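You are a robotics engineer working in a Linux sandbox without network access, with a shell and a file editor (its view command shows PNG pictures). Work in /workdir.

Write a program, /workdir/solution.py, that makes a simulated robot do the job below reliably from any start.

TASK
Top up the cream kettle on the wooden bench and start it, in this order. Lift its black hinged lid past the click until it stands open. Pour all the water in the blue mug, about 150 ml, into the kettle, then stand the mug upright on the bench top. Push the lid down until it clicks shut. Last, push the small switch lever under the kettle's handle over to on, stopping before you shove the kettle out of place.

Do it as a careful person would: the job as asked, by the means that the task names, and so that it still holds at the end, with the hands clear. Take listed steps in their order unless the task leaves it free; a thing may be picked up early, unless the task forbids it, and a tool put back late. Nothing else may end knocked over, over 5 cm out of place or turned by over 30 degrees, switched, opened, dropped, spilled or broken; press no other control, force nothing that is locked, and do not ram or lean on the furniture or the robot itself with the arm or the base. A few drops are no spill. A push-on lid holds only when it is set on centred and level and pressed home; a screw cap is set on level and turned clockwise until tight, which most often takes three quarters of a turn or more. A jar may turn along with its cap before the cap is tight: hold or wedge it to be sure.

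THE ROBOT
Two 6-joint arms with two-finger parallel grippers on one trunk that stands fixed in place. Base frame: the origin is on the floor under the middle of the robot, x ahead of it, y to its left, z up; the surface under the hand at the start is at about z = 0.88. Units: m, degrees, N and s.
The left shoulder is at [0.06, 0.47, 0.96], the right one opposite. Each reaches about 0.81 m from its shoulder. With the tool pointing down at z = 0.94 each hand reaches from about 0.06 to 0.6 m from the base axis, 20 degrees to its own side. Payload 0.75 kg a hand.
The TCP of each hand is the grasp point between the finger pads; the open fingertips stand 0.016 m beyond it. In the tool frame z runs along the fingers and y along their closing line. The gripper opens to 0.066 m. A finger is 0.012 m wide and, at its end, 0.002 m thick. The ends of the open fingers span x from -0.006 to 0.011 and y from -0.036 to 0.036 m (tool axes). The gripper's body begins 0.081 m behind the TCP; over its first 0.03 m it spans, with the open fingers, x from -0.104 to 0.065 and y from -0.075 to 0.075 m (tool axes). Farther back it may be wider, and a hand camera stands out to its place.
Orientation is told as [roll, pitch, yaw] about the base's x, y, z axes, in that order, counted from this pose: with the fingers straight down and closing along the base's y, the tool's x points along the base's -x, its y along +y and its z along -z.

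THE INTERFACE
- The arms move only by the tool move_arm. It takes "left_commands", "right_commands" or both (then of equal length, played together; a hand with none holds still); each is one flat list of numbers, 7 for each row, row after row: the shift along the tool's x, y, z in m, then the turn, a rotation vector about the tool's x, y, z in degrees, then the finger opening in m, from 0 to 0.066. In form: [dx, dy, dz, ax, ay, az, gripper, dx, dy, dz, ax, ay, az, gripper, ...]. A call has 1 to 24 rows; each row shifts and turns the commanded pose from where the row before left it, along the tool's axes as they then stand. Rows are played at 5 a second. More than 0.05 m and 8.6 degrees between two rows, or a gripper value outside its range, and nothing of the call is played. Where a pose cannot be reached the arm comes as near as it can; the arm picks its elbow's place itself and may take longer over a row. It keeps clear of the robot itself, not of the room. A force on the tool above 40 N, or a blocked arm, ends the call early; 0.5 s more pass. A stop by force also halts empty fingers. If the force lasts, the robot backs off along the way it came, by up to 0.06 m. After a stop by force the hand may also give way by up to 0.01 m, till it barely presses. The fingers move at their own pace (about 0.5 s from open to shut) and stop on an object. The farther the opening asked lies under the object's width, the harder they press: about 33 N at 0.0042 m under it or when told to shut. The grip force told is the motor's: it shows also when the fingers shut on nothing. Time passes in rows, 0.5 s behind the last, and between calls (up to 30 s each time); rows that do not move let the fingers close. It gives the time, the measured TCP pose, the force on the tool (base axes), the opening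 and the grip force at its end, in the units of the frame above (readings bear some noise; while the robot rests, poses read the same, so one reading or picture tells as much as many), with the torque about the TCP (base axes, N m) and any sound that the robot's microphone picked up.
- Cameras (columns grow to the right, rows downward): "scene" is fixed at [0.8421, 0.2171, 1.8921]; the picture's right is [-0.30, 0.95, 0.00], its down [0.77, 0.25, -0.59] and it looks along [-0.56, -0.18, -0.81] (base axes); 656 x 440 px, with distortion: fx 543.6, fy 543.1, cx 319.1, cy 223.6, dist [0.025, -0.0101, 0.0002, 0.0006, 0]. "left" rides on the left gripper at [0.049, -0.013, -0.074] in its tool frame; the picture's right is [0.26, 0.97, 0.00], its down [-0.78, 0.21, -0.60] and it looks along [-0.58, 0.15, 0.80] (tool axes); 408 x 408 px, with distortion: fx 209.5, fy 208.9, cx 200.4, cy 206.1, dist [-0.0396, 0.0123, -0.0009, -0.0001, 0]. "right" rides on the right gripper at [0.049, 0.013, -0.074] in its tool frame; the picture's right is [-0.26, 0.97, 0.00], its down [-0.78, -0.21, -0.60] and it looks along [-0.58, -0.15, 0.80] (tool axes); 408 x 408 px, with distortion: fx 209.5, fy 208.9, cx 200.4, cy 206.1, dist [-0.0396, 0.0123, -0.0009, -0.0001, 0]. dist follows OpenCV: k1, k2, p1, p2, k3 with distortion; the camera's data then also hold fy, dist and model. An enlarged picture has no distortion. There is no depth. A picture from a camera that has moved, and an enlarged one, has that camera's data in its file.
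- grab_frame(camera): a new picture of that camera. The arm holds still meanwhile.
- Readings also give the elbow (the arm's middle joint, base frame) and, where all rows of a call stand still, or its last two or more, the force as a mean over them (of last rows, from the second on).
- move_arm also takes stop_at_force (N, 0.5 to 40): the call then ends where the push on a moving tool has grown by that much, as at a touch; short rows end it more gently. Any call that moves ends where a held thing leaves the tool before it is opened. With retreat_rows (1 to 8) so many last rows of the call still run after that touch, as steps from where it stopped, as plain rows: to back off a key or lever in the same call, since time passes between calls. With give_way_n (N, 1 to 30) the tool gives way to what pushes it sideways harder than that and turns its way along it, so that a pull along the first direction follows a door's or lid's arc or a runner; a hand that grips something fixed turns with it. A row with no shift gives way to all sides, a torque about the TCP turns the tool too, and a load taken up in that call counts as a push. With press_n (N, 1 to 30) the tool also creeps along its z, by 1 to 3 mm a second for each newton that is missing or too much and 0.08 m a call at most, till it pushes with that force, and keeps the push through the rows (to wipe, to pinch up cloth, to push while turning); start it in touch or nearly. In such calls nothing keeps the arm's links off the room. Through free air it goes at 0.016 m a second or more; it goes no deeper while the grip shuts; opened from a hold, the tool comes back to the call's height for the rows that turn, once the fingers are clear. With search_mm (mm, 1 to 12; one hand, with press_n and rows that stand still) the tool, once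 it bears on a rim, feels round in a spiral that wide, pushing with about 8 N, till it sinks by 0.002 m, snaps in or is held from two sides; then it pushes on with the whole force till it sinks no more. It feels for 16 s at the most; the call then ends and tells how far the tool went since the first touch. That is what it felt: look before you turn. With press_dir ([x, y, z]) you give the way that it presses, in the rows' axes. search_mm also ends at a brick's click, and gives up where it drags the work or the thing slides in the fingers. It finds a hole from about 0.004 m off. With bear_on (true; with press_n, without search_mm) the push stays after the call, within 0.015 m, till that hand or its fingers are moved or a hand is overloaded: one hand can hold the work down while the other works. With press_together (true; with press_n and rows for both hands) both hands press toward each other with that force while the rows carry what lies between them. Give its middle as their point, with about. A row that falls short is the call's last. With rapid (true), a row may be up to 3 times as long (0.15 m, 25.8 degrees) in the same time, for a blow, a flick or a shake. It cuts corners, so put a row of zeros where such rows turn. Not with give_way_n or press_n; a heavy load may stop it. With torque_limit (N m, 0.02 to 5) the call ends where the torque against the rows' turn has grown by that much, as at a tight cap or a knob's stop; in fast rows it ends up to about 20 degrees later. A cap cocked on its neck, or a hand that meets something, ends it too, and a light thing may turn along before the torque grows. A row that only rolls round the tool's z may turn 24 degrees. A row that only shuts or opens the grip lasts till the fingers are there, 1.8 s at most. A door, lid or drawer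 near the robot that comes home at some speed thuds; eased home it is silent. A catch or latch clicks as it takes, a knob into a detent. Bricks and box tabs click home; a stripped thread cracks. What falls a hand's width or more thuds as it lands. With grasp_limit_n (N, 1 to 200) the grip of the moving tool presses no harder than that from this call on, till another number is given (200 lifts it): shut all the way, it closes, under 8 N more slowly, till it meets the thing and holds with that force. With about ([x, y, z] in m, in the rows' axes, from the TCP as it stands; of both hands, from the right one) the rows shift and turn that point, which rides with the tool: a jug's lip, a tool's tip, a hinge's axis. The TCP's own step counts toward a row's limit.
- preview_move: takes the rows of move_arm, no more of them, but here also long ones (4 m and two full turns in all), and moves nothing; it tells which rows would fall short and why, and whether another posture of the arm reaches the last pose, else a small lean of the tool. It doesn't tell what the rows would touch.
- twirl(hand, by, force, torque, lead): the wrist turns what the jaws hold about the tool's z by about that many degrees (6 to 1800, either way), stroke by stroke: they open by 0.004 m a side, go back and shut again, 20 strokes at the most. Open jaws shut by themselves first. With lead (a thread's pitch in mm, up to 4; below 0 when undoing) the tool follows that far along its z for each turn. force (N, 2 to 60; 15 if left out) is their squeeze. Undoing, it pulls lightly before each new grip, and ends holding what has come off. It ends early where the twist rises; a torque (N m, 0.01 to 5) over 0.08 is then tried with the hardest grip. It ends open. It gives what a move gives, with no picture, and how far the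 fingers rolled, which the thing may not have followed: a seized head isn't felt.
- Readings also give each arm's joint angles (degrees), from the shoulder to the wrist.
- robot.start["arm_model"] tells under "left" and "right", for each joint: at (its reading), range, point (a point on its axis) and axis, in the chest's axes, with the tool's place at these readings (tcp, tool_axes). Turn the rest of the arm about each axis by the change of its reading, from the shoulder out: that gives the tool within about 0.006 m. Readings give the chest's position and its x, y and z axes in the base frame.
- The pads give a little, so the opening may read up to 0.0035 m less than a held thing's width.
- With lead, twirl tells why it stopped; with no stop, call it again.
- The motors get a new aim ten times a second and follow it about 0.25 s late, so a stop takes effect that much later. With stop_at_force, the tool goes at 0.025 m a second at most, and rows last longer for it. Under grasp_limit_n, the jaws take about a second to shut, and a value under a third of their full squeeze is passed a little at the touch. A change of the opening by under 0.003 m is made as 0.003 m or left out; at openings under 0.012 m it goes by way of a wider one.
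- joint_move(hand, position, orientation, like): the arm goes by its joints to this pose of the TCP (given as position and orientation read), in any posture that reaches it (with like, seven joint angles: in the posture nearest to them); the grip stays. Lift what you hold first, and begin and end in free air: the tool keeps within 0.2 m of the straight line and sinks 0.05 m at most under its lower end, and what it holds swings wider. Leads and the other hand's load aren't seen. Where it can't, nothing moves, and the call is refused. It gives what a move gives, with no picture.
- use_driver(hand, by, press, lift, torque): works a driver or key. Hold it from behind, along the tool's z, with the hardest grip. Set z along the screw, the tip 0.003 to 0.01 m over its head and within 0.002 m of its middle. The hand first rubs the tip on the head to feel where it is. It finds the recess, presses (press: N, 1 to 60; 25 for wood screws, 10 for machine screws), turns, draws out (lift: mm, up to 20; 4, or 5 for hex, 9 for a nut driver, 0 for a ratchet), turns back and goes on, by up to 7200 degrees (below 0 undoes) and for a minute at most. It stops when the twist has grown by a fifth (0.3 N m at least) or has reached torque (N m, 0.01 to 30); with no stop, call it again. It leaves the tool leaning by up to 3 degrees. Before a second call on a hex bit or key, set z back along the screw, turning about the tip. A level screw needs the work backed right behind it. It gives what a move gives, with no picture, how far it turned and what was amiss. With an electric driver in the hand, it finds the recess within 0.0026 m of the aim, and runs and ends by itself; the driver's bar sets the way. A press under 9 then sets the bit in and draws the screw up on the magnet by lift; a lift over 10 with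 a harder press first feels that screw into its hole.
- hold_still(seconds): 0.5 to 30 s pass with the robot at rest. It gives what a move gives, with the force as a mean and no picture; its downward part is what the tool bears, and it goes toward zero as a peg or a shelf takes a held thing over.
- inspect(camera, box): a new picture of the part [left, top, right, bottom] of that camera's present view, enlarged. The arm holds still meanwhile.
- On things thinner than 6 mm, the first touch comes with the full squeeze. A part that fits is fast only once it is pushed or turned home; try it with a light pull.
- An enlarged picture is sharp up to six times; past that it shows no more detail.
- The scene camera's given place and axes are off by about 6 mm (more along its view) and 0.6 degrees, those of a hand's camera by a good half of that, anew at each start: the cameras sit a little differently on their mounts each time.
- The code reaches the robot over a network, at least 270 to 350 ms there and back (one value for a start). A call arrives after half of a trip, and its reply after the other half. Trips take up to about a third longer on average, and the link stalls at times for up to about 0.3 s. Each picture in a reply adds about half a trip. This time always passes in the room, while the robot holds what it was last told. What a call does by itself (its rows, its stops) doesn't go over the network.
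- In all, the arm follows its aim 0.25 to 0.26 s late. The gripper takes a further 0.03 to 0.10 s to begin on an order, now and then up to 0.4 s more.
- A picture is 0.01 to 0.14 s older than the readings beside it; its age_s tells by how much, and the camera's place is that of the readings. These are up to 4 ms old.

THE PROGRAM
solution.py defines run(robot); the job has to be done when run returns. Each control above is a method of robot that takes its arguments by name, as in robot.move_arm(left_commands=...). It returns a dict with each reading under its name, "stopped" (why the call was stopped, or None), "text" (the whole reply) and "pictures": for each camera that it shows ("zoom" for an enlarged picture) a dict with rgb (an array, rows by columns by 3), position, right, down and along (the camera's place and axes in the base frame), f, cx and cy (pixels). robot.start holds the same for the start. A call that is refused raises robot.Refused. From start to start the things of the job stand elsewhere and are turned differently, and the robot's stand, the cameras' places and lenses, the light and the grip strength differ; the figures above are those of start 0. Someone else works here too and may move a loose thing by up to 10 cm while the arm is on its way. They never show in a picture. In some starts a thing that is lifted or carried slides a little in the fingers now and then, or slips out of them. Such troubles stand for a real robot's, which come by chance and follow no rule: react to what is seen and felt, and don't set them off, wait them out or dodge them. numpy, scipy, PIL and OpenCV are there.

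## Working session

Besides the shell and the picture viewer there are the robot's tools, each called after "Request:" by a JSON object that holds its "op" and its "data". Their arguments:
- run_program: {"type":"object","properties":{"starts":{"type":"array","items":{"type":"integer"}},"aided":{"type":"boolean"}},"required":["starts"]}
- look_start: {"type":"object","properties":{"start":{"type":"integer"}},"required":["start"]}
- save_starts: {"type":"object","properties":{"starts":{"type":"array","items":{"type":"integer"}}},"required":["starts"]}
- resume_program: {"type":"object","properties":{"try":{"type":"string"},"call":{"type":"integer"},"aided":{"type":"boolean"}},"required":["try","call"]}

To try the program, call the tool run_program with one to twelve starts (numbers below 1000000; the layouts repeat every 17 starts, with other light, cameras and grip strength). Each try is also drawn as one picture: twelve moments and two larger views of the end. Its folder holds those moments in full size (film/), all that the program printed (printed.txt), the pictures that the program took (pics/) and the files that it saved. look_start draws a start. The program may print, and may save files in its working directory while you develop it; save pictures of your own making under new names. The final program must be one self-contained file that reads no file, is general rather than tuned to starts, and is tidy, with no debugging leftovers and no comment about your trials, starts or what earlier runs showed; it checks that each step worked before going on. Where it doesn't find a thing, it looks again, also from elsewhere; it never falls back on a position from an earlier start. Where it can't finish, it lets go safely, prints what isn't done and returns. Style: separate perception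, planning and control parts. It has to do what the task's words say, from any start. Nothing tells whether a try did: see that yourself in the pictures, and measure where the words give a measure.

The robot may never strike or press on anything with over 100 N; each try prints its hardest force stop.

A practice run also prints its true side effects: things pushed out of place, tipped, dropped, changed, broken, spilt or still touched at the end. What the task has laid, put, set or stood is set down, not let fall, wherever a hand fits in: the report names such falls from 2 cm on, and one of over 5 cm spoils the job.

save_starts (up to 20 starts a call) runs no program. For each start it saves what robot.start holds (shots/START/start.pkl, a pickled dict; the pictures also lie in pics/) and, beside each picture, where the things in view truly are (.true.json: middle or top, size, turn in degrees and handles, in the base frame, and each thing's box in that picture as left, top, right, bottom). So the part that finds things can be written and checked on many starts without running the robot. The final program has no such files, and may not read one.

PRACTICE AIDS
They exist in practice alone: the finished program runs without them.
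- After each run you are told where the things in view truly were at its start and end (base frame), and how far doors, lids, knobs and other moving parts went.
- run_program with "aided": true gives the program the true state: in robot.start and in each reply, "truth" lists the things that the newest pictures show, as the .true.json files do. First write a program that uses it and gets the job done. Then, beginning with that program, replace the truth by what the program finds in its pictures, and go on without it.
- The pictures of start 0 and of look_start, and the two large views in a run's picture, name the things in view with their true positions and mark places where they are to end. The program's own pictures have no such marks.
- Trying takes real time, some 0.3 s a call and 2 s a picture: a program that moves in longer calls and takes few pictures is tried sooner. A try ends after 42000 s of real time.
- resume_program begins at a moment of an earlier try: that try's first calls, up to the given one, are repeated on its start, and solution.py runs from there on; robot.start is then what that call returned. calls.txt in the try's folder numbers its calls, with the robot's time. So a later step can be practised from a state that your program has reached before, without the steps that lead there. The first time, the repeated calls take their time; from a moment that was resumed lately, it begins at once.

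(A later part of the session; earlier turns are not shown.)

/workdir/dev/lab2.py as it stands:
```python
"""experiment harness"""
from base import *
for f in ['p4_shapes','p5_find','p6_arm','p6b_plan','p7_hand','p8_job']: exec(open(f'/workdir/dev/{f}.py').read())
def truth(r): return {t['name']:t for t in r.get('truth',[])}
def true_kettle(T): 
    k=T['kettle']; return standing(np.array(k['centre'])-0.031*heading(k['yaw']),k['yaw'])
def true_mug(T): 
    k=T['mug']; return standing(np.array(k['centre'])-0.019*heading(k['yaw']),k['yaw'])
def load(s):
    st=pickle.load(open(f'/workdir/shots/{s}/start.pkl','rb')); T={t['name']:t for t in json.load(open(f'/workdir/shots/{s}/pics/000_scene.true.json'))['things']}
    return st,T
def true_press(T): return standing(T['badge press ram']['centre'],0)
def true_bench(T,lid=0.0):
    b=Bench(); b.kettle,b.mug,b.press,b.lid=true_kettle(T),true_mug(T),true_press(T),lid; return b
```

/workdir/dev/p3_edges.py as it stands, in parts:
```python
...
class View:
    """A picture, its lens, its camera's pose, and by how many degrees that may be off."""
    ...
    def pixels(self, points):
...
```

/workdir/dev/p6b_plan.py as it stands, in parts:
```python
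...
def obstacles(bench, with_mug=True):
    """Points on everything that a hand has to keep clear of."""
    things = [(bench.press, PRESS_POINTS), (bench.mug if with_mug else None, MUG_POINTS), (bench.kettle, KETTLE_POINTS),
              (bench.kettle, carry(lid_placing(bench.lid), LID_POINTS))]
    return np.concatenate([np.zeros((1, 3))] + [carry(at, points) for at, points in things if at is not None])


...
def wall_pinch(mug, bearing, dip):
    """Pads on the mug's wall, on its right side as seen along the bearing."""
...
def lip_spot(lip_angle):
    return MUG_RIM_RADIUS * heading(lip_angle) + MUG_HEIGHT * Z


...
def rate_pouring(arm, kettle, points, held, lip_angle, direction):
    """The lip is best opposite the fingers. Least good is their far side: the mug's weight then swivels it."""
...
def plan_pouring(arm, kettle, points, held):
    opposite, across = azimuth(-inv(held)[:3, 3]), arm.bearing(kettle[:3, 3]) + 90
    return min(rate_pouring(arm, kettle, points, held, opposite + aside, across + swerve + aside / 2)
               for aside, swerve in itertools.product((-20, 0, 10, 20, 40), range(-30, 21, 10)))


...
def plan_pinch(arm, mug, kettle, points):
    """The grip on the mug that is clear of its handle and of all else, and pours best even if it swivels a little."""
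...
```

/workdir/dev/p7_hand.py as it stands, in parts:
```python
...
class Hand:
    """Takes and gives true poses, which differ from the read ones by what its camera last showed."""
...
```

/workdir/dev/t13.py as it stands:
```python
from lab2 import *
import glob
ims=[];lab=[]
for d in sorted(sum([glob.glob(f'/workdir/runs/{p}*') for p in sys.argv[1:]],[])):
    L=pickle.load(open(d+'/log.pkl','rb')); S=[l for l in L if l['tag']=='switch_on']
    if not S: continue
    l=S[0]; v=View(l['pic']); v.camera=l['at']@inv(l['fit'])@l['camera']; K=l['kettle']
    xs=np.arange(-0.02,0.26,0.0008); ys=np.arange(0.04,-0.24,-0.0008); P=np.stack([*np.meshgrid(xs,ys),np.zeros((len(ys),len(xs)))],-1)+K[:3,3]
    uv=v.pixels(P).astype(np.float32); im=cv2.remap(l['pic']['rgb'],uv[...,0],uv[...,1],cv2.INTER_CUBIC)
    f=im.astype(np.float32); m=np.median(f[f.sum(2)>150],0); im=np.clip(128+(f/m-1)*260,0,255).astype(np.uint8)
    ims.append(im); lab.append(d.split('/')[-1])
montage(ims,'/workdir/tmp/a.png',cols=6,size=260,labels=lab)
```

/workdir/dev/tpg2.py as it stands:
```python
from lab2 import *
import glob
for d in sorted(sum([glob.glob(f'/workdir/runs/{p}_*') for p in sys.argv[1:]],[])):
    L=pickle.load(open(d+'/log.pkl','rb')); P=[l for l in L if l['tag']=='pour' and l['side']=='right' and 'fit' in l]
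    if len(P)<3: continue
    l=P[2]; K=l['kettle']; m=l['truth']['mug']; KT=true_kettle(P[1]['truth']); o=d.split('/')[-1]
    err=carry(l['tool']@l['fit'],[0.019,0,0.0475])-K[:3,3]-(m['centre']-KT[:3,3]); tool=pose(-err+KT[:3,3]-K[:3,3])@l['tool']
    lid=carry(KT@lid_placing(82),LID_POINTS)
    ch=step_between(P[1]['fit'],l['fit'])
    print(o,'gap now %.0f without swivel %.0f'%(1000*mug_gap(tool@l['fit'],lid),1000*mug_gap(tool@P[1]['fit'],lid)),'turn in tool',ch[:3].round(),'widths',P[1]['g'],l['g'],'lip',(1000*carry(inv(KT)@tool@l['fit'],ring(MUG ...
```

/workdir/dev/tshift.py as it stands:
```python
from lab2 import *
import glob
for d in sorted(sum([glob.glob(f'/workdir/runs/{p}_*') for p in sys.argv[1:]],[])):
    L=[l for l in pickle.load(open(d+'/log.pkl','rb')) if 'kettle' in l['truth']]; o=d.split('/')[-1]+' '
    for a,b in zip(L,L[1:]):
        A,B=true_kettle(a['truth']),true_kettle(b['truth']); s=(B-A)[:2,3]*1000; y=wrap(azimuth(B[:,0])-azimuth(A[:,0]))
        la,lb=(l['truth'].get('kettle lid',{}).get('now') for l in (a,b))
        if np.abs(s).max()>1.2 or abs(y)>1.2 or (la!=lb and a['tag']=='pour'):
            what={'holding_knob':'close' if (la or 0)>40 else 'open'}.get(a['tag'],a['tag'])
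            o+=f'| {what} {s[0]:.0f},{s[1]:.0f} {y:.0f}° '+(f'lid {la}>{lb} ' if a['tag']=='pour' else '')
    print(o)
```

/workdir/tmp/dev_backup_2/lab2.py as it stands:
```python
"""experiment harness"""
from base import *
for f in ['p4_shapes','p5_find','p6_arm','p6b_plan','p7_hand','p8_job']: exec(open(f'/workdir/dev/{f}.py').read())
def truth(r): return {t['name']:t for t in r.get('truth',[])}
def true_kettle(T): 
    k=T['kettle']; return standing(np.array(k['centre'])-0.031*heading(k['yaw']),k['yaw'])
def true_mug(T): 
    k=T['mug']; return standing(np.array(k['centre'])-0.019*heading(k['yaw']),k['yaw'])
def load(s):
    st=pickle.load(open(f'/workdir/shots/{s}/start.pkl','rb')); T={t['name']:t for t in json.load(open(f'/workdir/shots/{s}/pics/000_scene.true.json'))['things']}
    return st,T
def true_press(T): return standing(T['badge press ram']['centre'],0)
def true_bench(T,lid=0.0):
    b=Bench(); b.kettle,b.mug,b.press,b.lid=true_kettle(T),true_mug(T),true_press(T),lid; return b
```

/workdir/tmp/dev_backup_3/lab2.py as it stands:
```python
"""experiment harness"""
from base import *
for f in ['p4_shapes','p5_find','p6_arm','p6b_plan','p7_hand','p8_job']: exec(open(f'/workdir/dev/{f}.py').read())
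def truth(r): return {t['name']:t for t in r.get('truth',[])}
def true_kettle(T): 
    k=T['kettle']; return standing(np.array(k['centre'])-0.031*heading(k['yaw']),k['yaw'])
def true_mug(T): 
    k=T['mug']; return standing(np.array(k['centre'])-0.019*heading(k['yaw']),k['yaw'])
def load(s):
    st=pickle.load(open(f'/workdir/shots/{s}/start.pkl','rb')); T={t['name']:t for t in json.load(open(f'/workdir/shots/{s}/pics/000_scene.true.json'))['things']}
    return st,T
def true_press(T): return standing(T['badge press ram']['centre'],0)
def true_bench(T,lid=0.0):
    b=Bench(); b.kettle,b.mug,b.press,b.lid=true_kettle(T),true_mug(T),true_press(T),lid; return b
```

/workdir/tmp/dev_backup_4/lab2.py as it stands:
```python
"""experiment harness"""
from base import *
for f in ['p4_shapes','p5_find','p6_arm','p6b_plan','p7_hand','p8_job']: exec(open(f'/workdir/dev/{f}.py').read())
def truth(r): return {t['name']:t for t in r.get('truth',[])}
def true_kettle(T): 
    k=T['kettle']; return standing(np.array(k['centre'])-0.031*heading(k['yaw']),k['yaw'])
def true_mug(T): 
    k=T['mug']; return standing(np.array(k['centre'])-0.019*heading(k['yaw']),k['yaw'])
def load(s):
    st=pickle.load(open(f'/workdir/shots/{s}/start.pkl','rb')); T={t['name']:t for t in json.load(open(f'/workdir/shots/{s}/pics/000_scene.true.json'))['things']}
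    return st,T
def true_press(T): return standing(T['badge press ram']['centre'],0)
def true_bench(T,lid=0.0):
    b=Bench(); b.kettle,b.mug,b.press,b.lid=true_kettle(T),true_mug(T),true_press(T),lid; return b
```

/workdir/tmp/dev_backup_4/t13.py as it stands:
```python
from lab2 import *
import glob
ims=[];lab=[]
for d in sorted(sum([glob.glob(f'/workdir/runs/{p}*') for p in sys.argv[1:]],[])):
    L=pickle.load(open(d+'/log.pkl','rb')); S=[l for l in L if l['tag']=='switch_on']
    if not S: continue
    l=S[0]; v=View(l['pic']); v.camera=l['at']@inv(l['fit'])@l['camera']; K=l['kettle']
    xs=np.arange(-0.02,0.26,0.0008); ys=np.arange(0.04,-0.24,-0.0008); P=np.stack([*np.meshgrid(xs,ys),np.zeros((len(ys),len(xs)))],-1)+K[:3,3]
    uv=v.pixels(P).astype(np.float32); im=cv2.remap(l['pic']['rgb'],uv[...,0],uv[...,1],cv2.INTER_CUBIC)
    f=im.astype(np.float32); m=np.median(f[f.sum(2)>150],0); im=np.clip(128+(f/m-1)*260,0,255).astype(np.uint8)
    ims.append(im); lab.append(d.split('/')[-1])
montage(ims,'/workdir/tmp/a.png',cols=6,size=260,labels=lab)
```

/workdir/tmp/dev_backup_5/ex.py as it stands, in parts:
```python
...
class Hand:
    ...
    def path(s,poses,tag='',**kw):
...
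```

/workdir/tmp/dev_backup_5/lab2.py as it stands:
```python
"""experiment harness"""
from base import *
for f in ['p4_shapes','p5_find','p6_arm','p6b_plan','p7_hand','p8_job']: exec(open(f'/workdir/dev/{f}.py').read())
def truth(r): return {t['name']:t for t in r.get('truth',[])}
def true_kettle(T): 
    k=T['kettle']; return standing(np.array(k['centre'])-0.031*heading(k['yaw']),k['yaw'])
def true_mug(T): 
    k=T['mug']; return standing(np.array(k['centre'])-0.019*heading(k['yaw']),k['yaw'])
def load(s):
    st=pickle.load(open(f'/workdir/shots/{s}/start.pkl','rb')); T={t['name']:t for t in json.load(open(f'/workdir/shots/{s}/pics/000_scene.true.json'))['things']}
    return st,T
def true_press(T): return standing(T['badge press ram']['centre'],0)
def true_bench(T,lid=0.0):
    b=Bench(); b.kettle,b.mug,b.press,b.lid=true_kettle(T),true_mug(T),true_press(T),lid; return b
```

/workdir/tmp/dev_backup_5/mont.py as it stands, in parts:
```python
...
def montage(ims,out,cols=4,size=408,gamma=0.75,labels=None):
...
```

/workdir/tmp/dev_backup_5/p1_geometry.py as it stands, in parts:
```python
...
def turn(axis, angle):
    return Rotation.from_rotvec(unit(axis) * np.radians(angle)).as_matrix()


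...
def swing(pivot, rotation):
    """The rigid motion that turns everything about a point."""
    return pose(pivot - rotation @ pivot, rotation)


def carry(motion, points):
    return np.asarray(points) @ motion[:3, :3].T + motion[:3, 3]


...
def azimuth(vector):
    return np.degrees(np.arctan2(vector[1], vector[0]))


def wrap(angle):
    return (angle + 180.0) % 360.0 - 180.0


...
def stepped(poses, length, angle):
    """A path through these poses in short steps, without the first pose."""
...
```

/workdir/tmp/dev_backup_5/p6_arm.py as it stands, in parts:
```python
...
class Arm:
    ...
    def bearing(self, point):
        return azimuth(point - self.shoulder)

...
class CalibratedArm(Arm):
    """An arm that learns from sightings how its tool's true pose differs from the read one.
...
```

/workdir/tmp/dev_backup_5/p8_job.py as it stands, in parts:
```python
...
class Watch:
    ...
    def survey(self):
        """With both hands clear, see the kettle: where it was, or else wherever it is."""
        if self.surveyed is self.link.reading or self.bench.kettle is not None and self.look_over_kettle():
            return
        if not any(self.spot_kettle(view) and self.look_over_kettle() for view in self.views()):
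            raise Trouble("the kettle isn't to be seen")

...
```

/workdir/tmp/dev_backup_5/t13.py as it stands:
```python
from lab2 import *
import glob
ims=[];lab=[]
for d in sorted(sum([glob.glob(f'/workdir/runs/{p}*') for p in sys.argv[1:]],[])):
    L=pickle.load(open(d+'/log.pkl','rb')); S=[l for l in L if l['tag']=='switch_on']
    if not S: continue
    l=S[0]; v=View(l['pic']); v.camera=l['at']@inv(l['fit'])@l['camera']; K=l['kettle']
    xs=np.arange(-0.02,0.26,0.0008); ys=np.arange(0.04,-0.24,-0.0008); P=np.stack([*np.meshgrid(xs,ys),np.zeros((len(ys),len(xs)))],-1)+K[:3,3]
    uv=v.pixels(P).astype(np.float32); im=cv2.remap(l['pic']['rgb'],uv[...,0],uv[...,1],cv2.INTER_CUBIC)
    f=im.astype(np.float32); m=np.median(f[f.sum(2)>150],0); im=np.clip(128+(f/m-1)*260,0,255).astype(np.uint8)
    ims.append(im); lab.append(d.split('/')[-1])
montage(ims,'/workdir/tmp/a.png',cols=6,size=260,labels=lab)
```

```bash
cd /workdir; python3 dev/summ.py 038; python3 dev/tshift.py 038; python3 dev/tpg2.py 038; python3 dev/t13.py 037 038
```

```text
038_start205 kettle 2.5 4 | sup sv 0.79/189 rim 0.77/95 knob 0.66/69 mug 0.85/104 held 0.82/42 sw 0.66/45 | dip 56-60 depth 19-23 err 5 | F 5.5 8.0 3.0 read 31
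038_start210 kettle 4.6 2 | sup sv 0.67/173 rim 0.80/95 knob 0.63/72 mug 0.80/96 held 0.92/61 sw 0.56/40 | dip 57-57 depth 18-20 err 9 | F 5.5 8.0 4.5 read 24
038_start211 kettle 1.8 2 | sup sv 0.81/210 rim 0.78/106 knob 0.61/61 mug 0.95/98 held 0.82/42 sw 0.59/42 | dip 41-47 depth 15-17 err 5 | F 5.5 6.0 3.0 read 26
038_start212 kettle 4.0 3 | sup sv 0.72/164 rim 0.79/103 knob 0.62/68 mug 0.89/92 held 0.78/46 sw 0.49/45 | dip 41-45 depth 16-17 err 9 | F 5.5 6.0 3.0 read 23
038_start217 kettle 3.3 2 | sup sv 0.67/159 rim 0.77/97 knob 0.40/45 mug 0.97/94 held 0.91/28 sw 0.57/50 | dip 42-48 depth 16-17 err 9 | F 7.0 6.0 3.0 read 27
038_start226 kettle 1.3 2 | sup sv 0.69/162 rim 0.70/94 knob 0.66/73 mug 0.91/93 held 0.73/36 sw 0.54/36 | dip 45-48 depth 14-16 err 12 | F 7.0 8.0 3.0 read 28
038_start205 | open -0,-1 -2° | close -2,2 -2° 
038_start210 | open -0,-1 -2° | close -4,-1 0° 
038_start211 | open 1,1 -1° 
038_start212 | open 1,-1 -1° | close -4,4 -2° 
038_start217 | close -4,1 -1° 
038_start226 | open 1,-1 -2° 
038_start205 gap now 15 without swivel 15 turn in tool [-0.  1.  0.] widths 0.0046 0.0046 lip [-14. -12. 291.]
038_start210 gap now 28 without swivel 28 turn in tool [-0.  0.  1.] widths 0.0057 0.0055 lip [-22.  -7. 270.]
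038_start211 gap now 10 without swivel 18 turn in tool [-4. -2.  7.] widths 0.007 0.0067 lip [ -9.  -1. 261.]
038_start212 gap now 21 without swivel 23 turn in tool [-1. -0.  1.] widths 0.0062 0.0062 lip [-20.  -5. 252.]
038_start217 gap now 26 without swivel 29 turn in tool [-3. -1.  6.] widths 0.0069 0.0066 lip [-19.   5. 267.]
038_start226 gap now 18 without swivel 21 turn in tool [ 0. -1.  1.] widths 0.0053 0.0053 lip [-22.   3. 259.]
```

```bash
cd /workdir; cat solution.py; cat tmp/faults.json; python3 dev/t13.py 037 038; cp -r dev tmp/dev_backup_6
```

```text
import sys; sys.path.insert(0,'/workdir/dev')
from lab3 import run
{}
```

View /workdir/tmp/a.png

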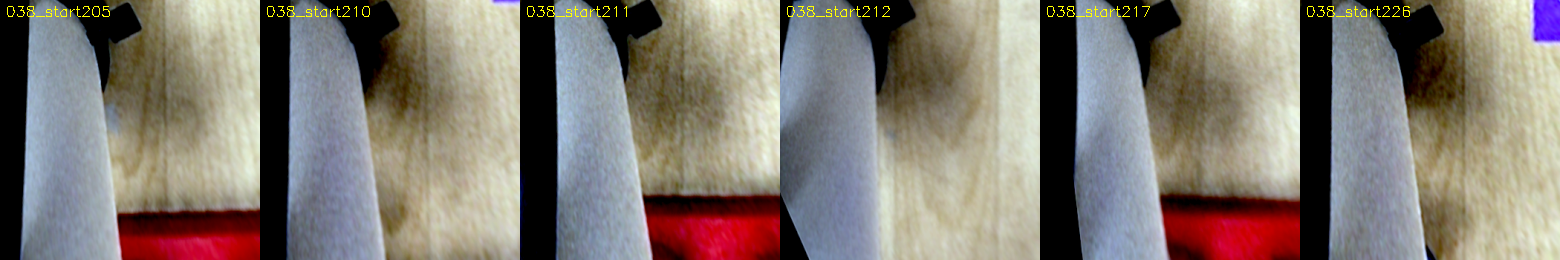

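```bash
cd /workdir; grep -h "held\|plan \[" runs/038_start205/trace.txt; ls runs/038_start205/film; cat > dev/t14.py <<'E'
from lab2 import *
d=sys.argv[1]; L=pickle.load(open(f'/workdir/runs/{d}/log.pkl','rb')); ims=[];lab=[]
for i,l in enumerate(L):
    if l['tag'] in('survey','switch_on','locate_mug') and l['clock']>100 and len(ims)<8:
        v=View(l['pic']); v.camera=l['at']@inv(l['fit'])@l['camera'] if 'fit' in l else l['camera']; K=l['kettle']
        xs=np.arange(-0.2,0.24,0.001); ys=np.arange(0.16,-0.28,-0.001); P=np.stack([*np.meshgrid(xs,ys),np.zeros((len(ys),len(xs)))],-1)+K[:3,3]
        uv=v.pixels(P).astype(np.float32); im=cv2.remap(l['pic']['rgb'],uv[...,0],uv[...,1],cv2.INTER_CUBIC)
        f=im.astype(np.float32); m=np.median(f[f.sum(2)>150],0); ims.append(np.clip(128+(f/m-1)*200,0,255).astype(np.uint8)); lab.append(f"{i} {l['tag']} {l['side']}")
montage(ims,'/workdir/tmp/a.png',cols=4,size=380,labels=lab)
E
python3 dev/t14.py 038_start205
```

```text
13 73.0 take_mug held 0.82 42 dip 56 depth 22.6 ahead 4.8 roll -0.3 tilt 3/1 err [ 2.5 -6.   3.1] g 0.005 str 0.50
16 78.9 pour held 0.96 49 dip 56 depth 22.1 ahead 3.8 roll -2.6 tilt 21/20 err [-0.1 -1.8  0.4] g 0.0048 str 0.75
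    plan [  0.7 159.6 137. ] [  0.9 159.6 137. ]
17 83.8 pour held 0.96 49 dip 57 depth 21.8 ahead 2.7 roll -4.1 tilt 41/40 err [-0.1 -0.3 -0.8] g 0.0046 str 0.81
    plan [  0.9 159.6 137. ] [  1.  159.6 137. ]
18 93.5 pour held 0.96 49 dip 56 depth 21.4 ahead 2.4 roll -4.6 tilt 109/109 err [-0.3 -0.9 -4.9] g 0.0046 str 0.67
19 101.9 lower_mug held 0.90 53 dip 60 depth 19.3 ahead 2.4 roll -2.4 tilt 27/26 err [ 0.2 -0.3  1.9] g 0.0042 str 0.76
20 106.5 lower_mug held 0.84 51 dip 60 depth 18.7 ahead 2.4 roll -1.5 tilt 2/3 err [ 2.8 -4.4  2.4] g 0.0042 str 0.55
00_0s.png
01_12s.png
02_28s.png
03_39s.png
04_59s.png
05_72s.png
06_90s.png
07_107s.png
08_126s.png
09_140s.png
10_172s.png
11_189s.png
```

View /workdir/tmp/a.png

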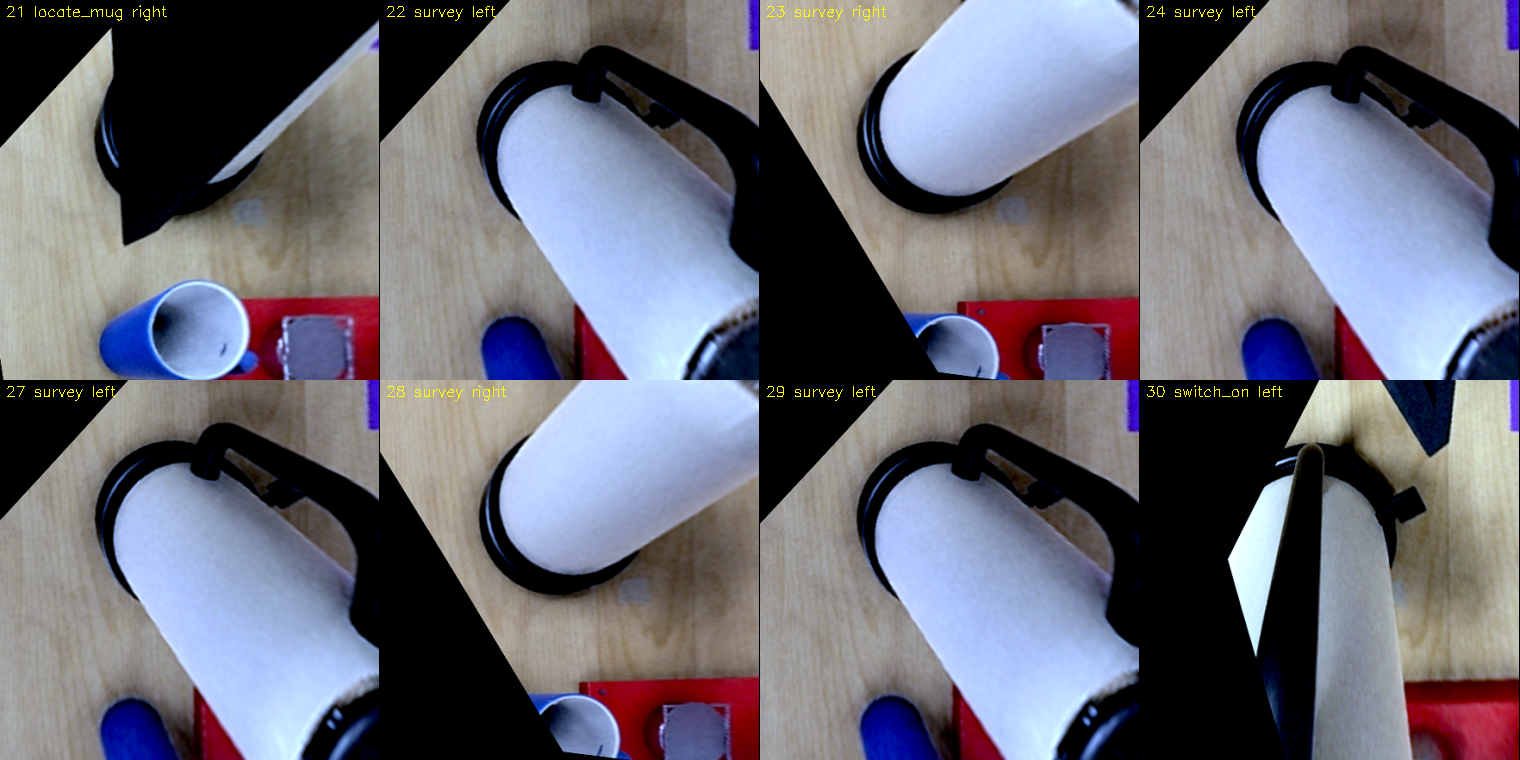

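```bash
cd /workdir; ls -d runs/025*; for d in runs/025*; do echo $d; cat $d/printed.txt | head -5; done; grep -l "spil" -r runs/*/*.txt 2>/dev/null | head; ls runs/038_start205
```

```text
runs/025_start18
runs/025_start19
runs/025_start29
runs/025_start31
runs/025_start33
runs/025_start43
runs/025_start18
   ! unlatch_lid left 39.6 stopped in row 1 (left hand): the held thing left the tool; the commanded pose is now the measured o
open_lid: stopped in row 1 (left hand): the held thing left the tool; the commanded pose is now the measured one
FAULT half open
open_lid: made up
Done.
runs/025_start19
FAULT ajar
open_lid: made up
FAULT mug
top_up: the mug doesn't stand where it was
FAULT no switch
runs/025_start29
FAULT kettle
open_lid: the right camera doesn't show the kettle where it was
FAULT slip
top_up: the held thing left the tool
FAULT no click
runs/025_start31
FAULT mug early
FAULT after pour
top_up: made up
Done.
runs/025_start33
FAULT mug rim
top_up: the mug's wall isn't between the fingers
FAULT half shut
shut_lid: made up
Done.
runs/025_start43
FAULT blind
FAULT mug late
top_up: the right hand doesn't get to its place
   ! take_mug right 117.8  the right wrist leant on something, up to 8 N
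   ! take_mug right 118.8  the right wrist leant on something, up to 16 N
calls.txt
film
film.png
log.pkl
moves.pkl
pics
printed.txt
settles.pkl
solution.py
trace.txt
```

```bash
cd /workdir; cat > dev/t15.py <<'E'
from lab2 import *
import glob
def top(l,c,half):
    v=View(l['pic']); v.camera=l['at']@inv(l['fit'])@l['camera'] if 'fit' in l and 'at' in l else l['camera']
    xs=np.arange(-half,half,0.001); P=np.stack([*np.meshgrid(xs,xs[::-1]),np.zeros((len(xs),len(xs)))],-1)+c
    uv=v.pixels(P).astype(np.float32); f=cv2.remap(l['pic']['rgb'],uv[...,0],uv[...,1],cv2.INTER_CUBIC).astype(np.float32)
    w=(f[...,0]>1.25*f[...,2])&(f[...,1]>0.7*f[...,0])&(f.sum(2)>150); m=np.median(f[w],0); return np.clip(128+(f/m-1)*240,0,255).astype(np.uint8)
ims=[];lab=[]
if __name__=='__main__':
    L=pickle.load(open('/workdir/runs/025_start43/log.pkl','rb')); l=[l for l in L if l['tag']=='locate_mug'][-1]; ims.append(top(l,l['mug'][:3,3]*[1,1,0]+BENCH_Z*Z,0.12)); lab.append('6 ml')
    for d in sorted(sum([glob.glob(f'/workdir/runs/{p}_*') for p in sys.argv[1:]],[])):
        L=pickle.load(open(d+'/log.pkl','rb')); l=[l for l in L if l['tag']=='survey' and l['side']=='right'][-1]
        ims.append(top(l,l['kettle'][:3,3]+[0.06,-0.09,0],0.12)); lab.append(d.split('/')[-1])
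    montage(ims,'/workdir/tmp/a.png',cols=8,size=220,labels=lab)
E
python3 dev/t15.py 035 036 037 038
```

```text
Traceback (most recent call last):
  File "/workdir/dev/t15.py", line 10, in <module>
    L=pickle.load(open('/workdir/runs/025_start43/log.pkl','rb')); l=[l for l in L if l['tag']=='locate_mug'][-1]; ims.append(top(l,l['mug'][:3,3]*[1,1,0]+BENCH_Z*Z,0.12)); lab.append('6 ml')
                                                                     ~~~~~~~~~~~~~~~~~~~~~~~~~~~~~~~~~~~~~~~~^^^^
IndexError: list index out of range
```

View /workdir/tmp/a.png

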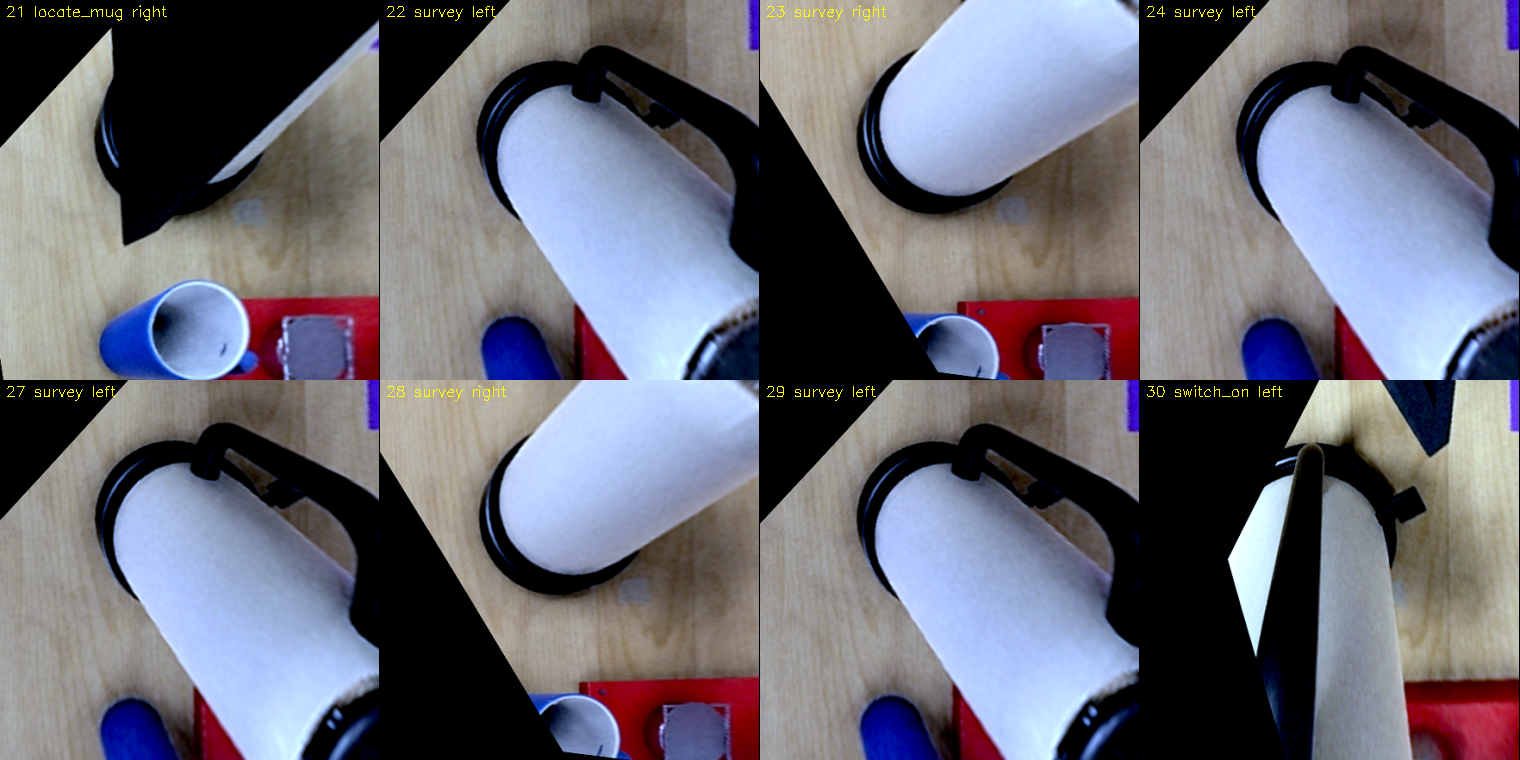

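```bash
cd /workdir; python3 - <<'E'
import pickle
L=pickle.load(open('runs/025_start43/log.pkl','rb')); print([(i,l['tag'],l['side'][0]) for i,l in enumerate(L)])
E
sed -i "s/l=\[l for l in L if l\['tag'\]=='locate_mug'\]\[-1\]/l=[l for l in L if l['tag']=='stand_mug' and l['side']=='right'][-1]/" dev/t15.py; python3 dev/t15.py 035 036 037 038
```

```text
[(0, 'survey', 's'), (1, 'survey', 'l'), (2, 'survey', 'r'), (3, 'survey', 'r'), (4, 'survey', 'l'), (5, 'survey', 'r'), (6, 'survey', 'l'), (7, 'holding_kettle', 'r'), (8, 'holding_kettle', 'r'), (9, 'holding_knob', 'l'), (10, 'holding_knob', 'l'), (11, 'survey', 's'), (12, 'survey', 'l'), (13, 'survey', 'r'), (14, 'survey', 'l'), (15, 'top_up', 's'), (16, 'top_up', 'l'), (17, 'top_up', 'r'), (18, 'top_up', 'r'), (19, 'take_mug', 'r'), (20, 'survey', 's'), (21, 'survey', 'l'), (22, 'survey', 'r'), (23, 'survey', 'l'), (24, 'top_up', 'r'), (25, 'take_mug', 'r'), (26, 'take_mug', 'r'), (27, 'pour', 'l'), (28, 'pour', 'l'), (29, 'pour', 'r'), (30, 'pour', 'r'), (31, 'pour', 'r'), (32, 'lower_mug', 'r'), (33, 'lower_mug', 'r'), (34, 'stand_mug', 'r'), (35, 'survey', 's'), (36, 'survey', 'l'), (37, 'survey', 'r'), (38, 'survey', 'l'), (39, 'holding_knob', 'l'), (40, 'holding_knob', 'l'), (41, 'survey', 's'), (42, 'survey', 'l'), (43, 'survey', 'r'), (44, 'survey', 'l'), (45, 'switch_on', 'l'), (46, 'switch_on', 'l'), (47, 'switch_on', 'l'), (48, 'switch_on', 'l')]
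```

View /workdir/tmp/a.png

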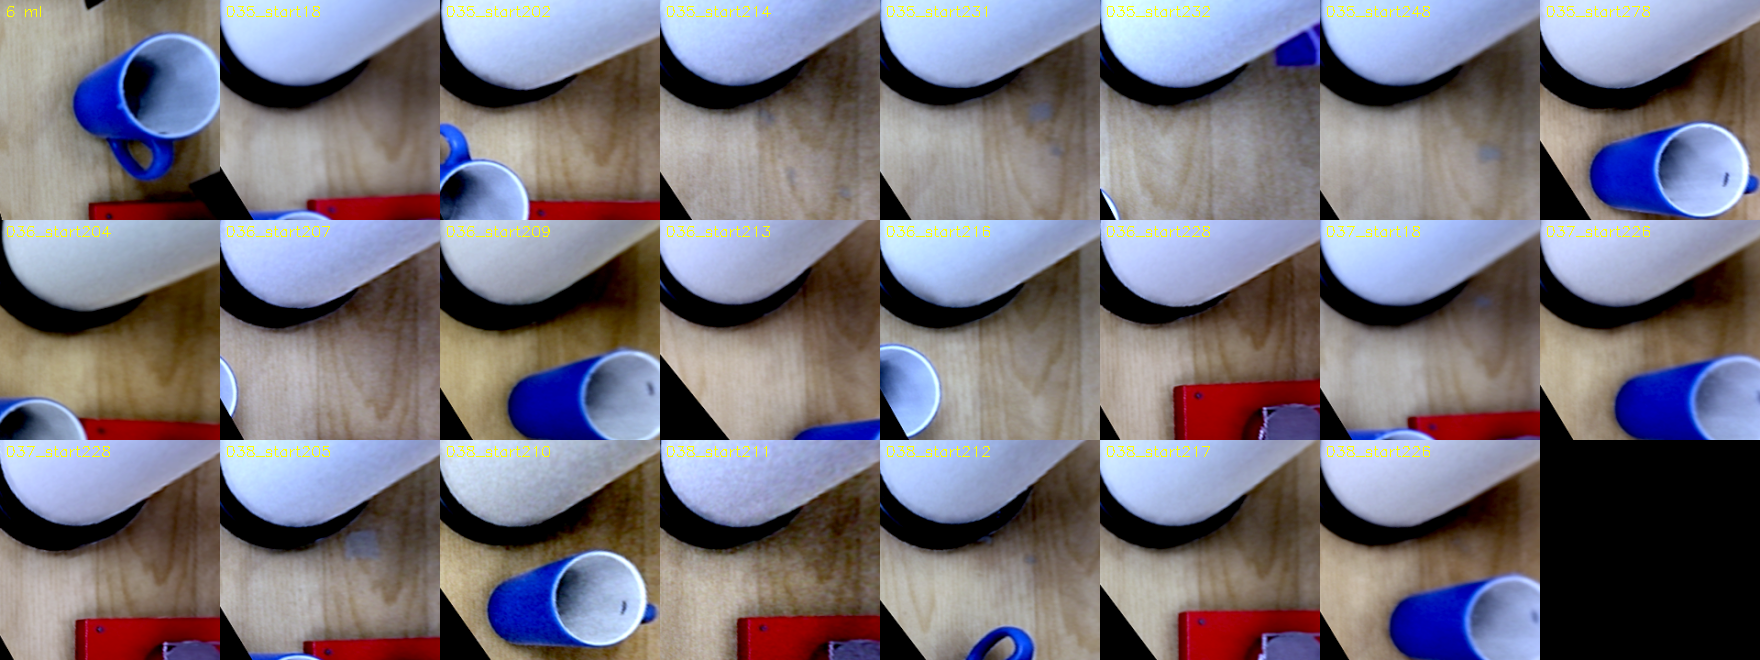

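```bash
cd /workdir; cat > dev/tplan3.py <<'E'
from lab2 import *
np.set_printoptions(precision=0,suppress=True,linewidth=200)
for s in eval(sys.argv[1]):
    st,T=load(s); arm=CalibratedArm(st,'right'); b=true_bench(T,82.0); pts=obstacles(b,with_mug=False); mug=b.mug
    p=plan_pinch(arm,mug,b.kettle,pts)
    held=swing(PAD,turn(Y,-3))@inv(wall_pinch(mug,p.bearing,p.dip))@mug; best=plan_pouring(arm,b.kettle,pts,held); opp=azimuth(-inv(held)[:3,3]); across=arm.bearing(b.kettle[:3,3])+90
    qs=[best]+([min(rate_pouring(arm,b.kettle,pts,held,opp+a,across+sw+a/2) for sw in range(-30,21,10)) for a in (0,10)] if abs(wrap(best.lip_angle-opp))>1 else [])
    for q in qs:
        lips=np.array([carry(inv(b.kettle)@t@held,lip_spot(q.lip_angle)) for t in q.path[2:]])
        rows=[len(stepped(list(pair),0.02,4.7)) for pair in zip(q.path[1:],q.path[2:])]
        print(s,'d',p.dip,'h %.0f cost %.2f aside %.0f dir %.0f'%(wrap(azimuth(mug[:,0])-p.bearing+90),q.cost,wrap(q.lip_angle-opp),q.direction),'drop',(lips[:,2]-KETTLE_RIM_HEIGHT)*1000,'r',np.hypot(*lips[:,:2].T)*1000,'rows',rows)
E
python3 dev/tplan3.py "range(17)"
```

```text
0 d 38 h -73 cost 0.54 aside 0 dir 133 drop [49. 37. 28. 28. 52.] r [33. 28. 24. 20. 17.] rows [3, 3, 3, 4, 5]
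1 d 54 h 54 cost 0.78 aside 20 dir 138 drop [46. 37. 34. 46. 67.] r [33. 28. 24. 20. 22.] rows [3, 3, 3, 4, 5]
1 d 54 h 54 cost 1.15 aside 0 dir 148 drop [46. 40. 28. 28. 49.] r [33. 27. 23. 25. 37.] rows [3, 3, 3, 4, 5]
1 d 54 h 54 cost 0.97 aside 10 dir 143 drop [46. 37. 28. 34. 55.] r [33. 28. 23. 19. 28.] rows [3, 3, 3, 4, 5]
2 d 46 h -62 cost 0.44 aside 0 dir 137 drop [46. 37. 28. 28. 52.] r [33. 28. 24. 20. 17.] rows [3, 3, 3, 4, 5]
3 d 46 h -122 cost 0.38 aside 0 dir 137 drop [52. 43. 37. 31. 52.] r [33. 28. 24. 20. 17.] rows [3, 3, 3, 4, 5]
4 d 46 h 131 cost 0.46 aside 0 dir 135 drop [52. 43. 34. 28. 52.] r [33. 28. 24. 20. 17.] rows [3, 3, 3, 4, 5]
5 d 38 h 114 cost 0.36 aside 0 dir 128 drop [49. 40. 28. 28. 52.] r [33. 28. 25. 21. 21.] rows [3, 3, 3, 4, 5]
6 d 54 h 53 cost 0.72 aside 20 dir 139 drop [46. 37. 34. 46. 67.] r [33. 28. 24. 20. 22.] rows [3, 3, 3, 4, 5]
6 d 54 h 53 cost 1.07 aside 0 dir 149 drop [46. 40. 28. 28. 49.] r [33. 27. 23. 26. 37.] rows [3, 3, 3, 4, 5]
6 d 54 h 53 cost 0.90 aside 10 dir 144 drop [46. 37. 28. 34. 55.] r [33. 27. 23. 19. 28.] rows [3, 3, 3, 4, 5]
7 d 38 h 111 cost 0.47 aside 0 dir 125 drop [52. 40. 28. 28. 52.] r [33. 29. 25. 21. 20.] rows [3, 3, 3, 4, 5]
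8 d 38 h 118 cost 0.47 aside 0 dir 135 drop [49. 37. 28. 28. 49.] r [33. 28. 24. 20. 24.] rows [3, 3, 3, 4, 5]
9 d 38 h 43 cost 0.49 aside 0 dir 134 drop [49. 37. 28. 28. 49.] r [33. 28. 24. 20. 26.] rows [3, 3, 3, 4, 5]
10 d 46 h -109 cost 0.48 aside 0 dir 139 drop [46. 37. 28. 28. 52.] r [33. 28. 24. 20. 17.] rows [3, 3, 3, 4, 5]
11 d 38 h -74 cost 0.51 aside 0 dir 133 drop [49. 37. 28. 28. 52.] r [33. 28. 24. 20. 17.] rows [3, 3, 3, 4, 5]
12 d 38 h -97 cost 0.65 aside 0 dir 137 drop [46. 37. 28. 28. 52.] r [33. 28. 24. 20. 17.] rows [3, 3, 3, 4, 5]
13 d 38 h 58 cost 0.88 aside 10 dir 127 drop [49. 40. 31. 40. 58.] r [33. 29. 25. 21. 25.] rows [3, 3, 3, 4, 5]
13 d 38 h 58 cost 0.99 aside 0 dir 132 drop [49. 37. 28. 28. 49.] r [33. 28. 24. 20. 32.] rows [3, 3, 3, 4, 5]
13 d 38 h 58 cost 0.88 aside 10 dir 127 drop [49. 40. 31. 40. 58.] r [33. 29. 25. 21. 25.] rows [3, 3, 3, 4, 5]
14 d 38 h -65 cost 0.74 aside 0 dir 137 drop [46. 37. 28. 28. 52.] r [33. 28. 24. 20. 17.] rows [3, 3, 3, 4, 5]
15 d 46 h 130 cost 0.59 aside 0 dir 134 drop [49. 40. 31. 28. 52.] r [33. 28. 24. 20. 17.] rows [3, 3, 3, 4, 5]
16 d 38 h -141 cost 0.89 aside 0 dir 128 drop [76. 70. 58. 46. 52.] r [33. 28. 25. 21. 18.] rows [3, 3, 3, 4, 5]
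```

```bash
cd /workdir; cat > solution.py <<'E'
import sys; sys.path.insert(0,'/workdir/dev')
import lab3
from lab3 import *
_mv=Hand.move
def move(s,*a,**k):
    if k.get('angle')==4.7:
        slow=abs(ST['K'][1,3]+0.059)<0.007
        k.update(dict(angle=1.0) if slow else dict(angle=5.9,step=0.03))
    return _mv(s,*a,**k)
Hand.move=move
def shut_lid(s): s.watch.survey()
def switch_on(s): pass
Job.shut_lid=shut_lid; Job.switch_on=switch_on
E
```

```text
(no output)
```

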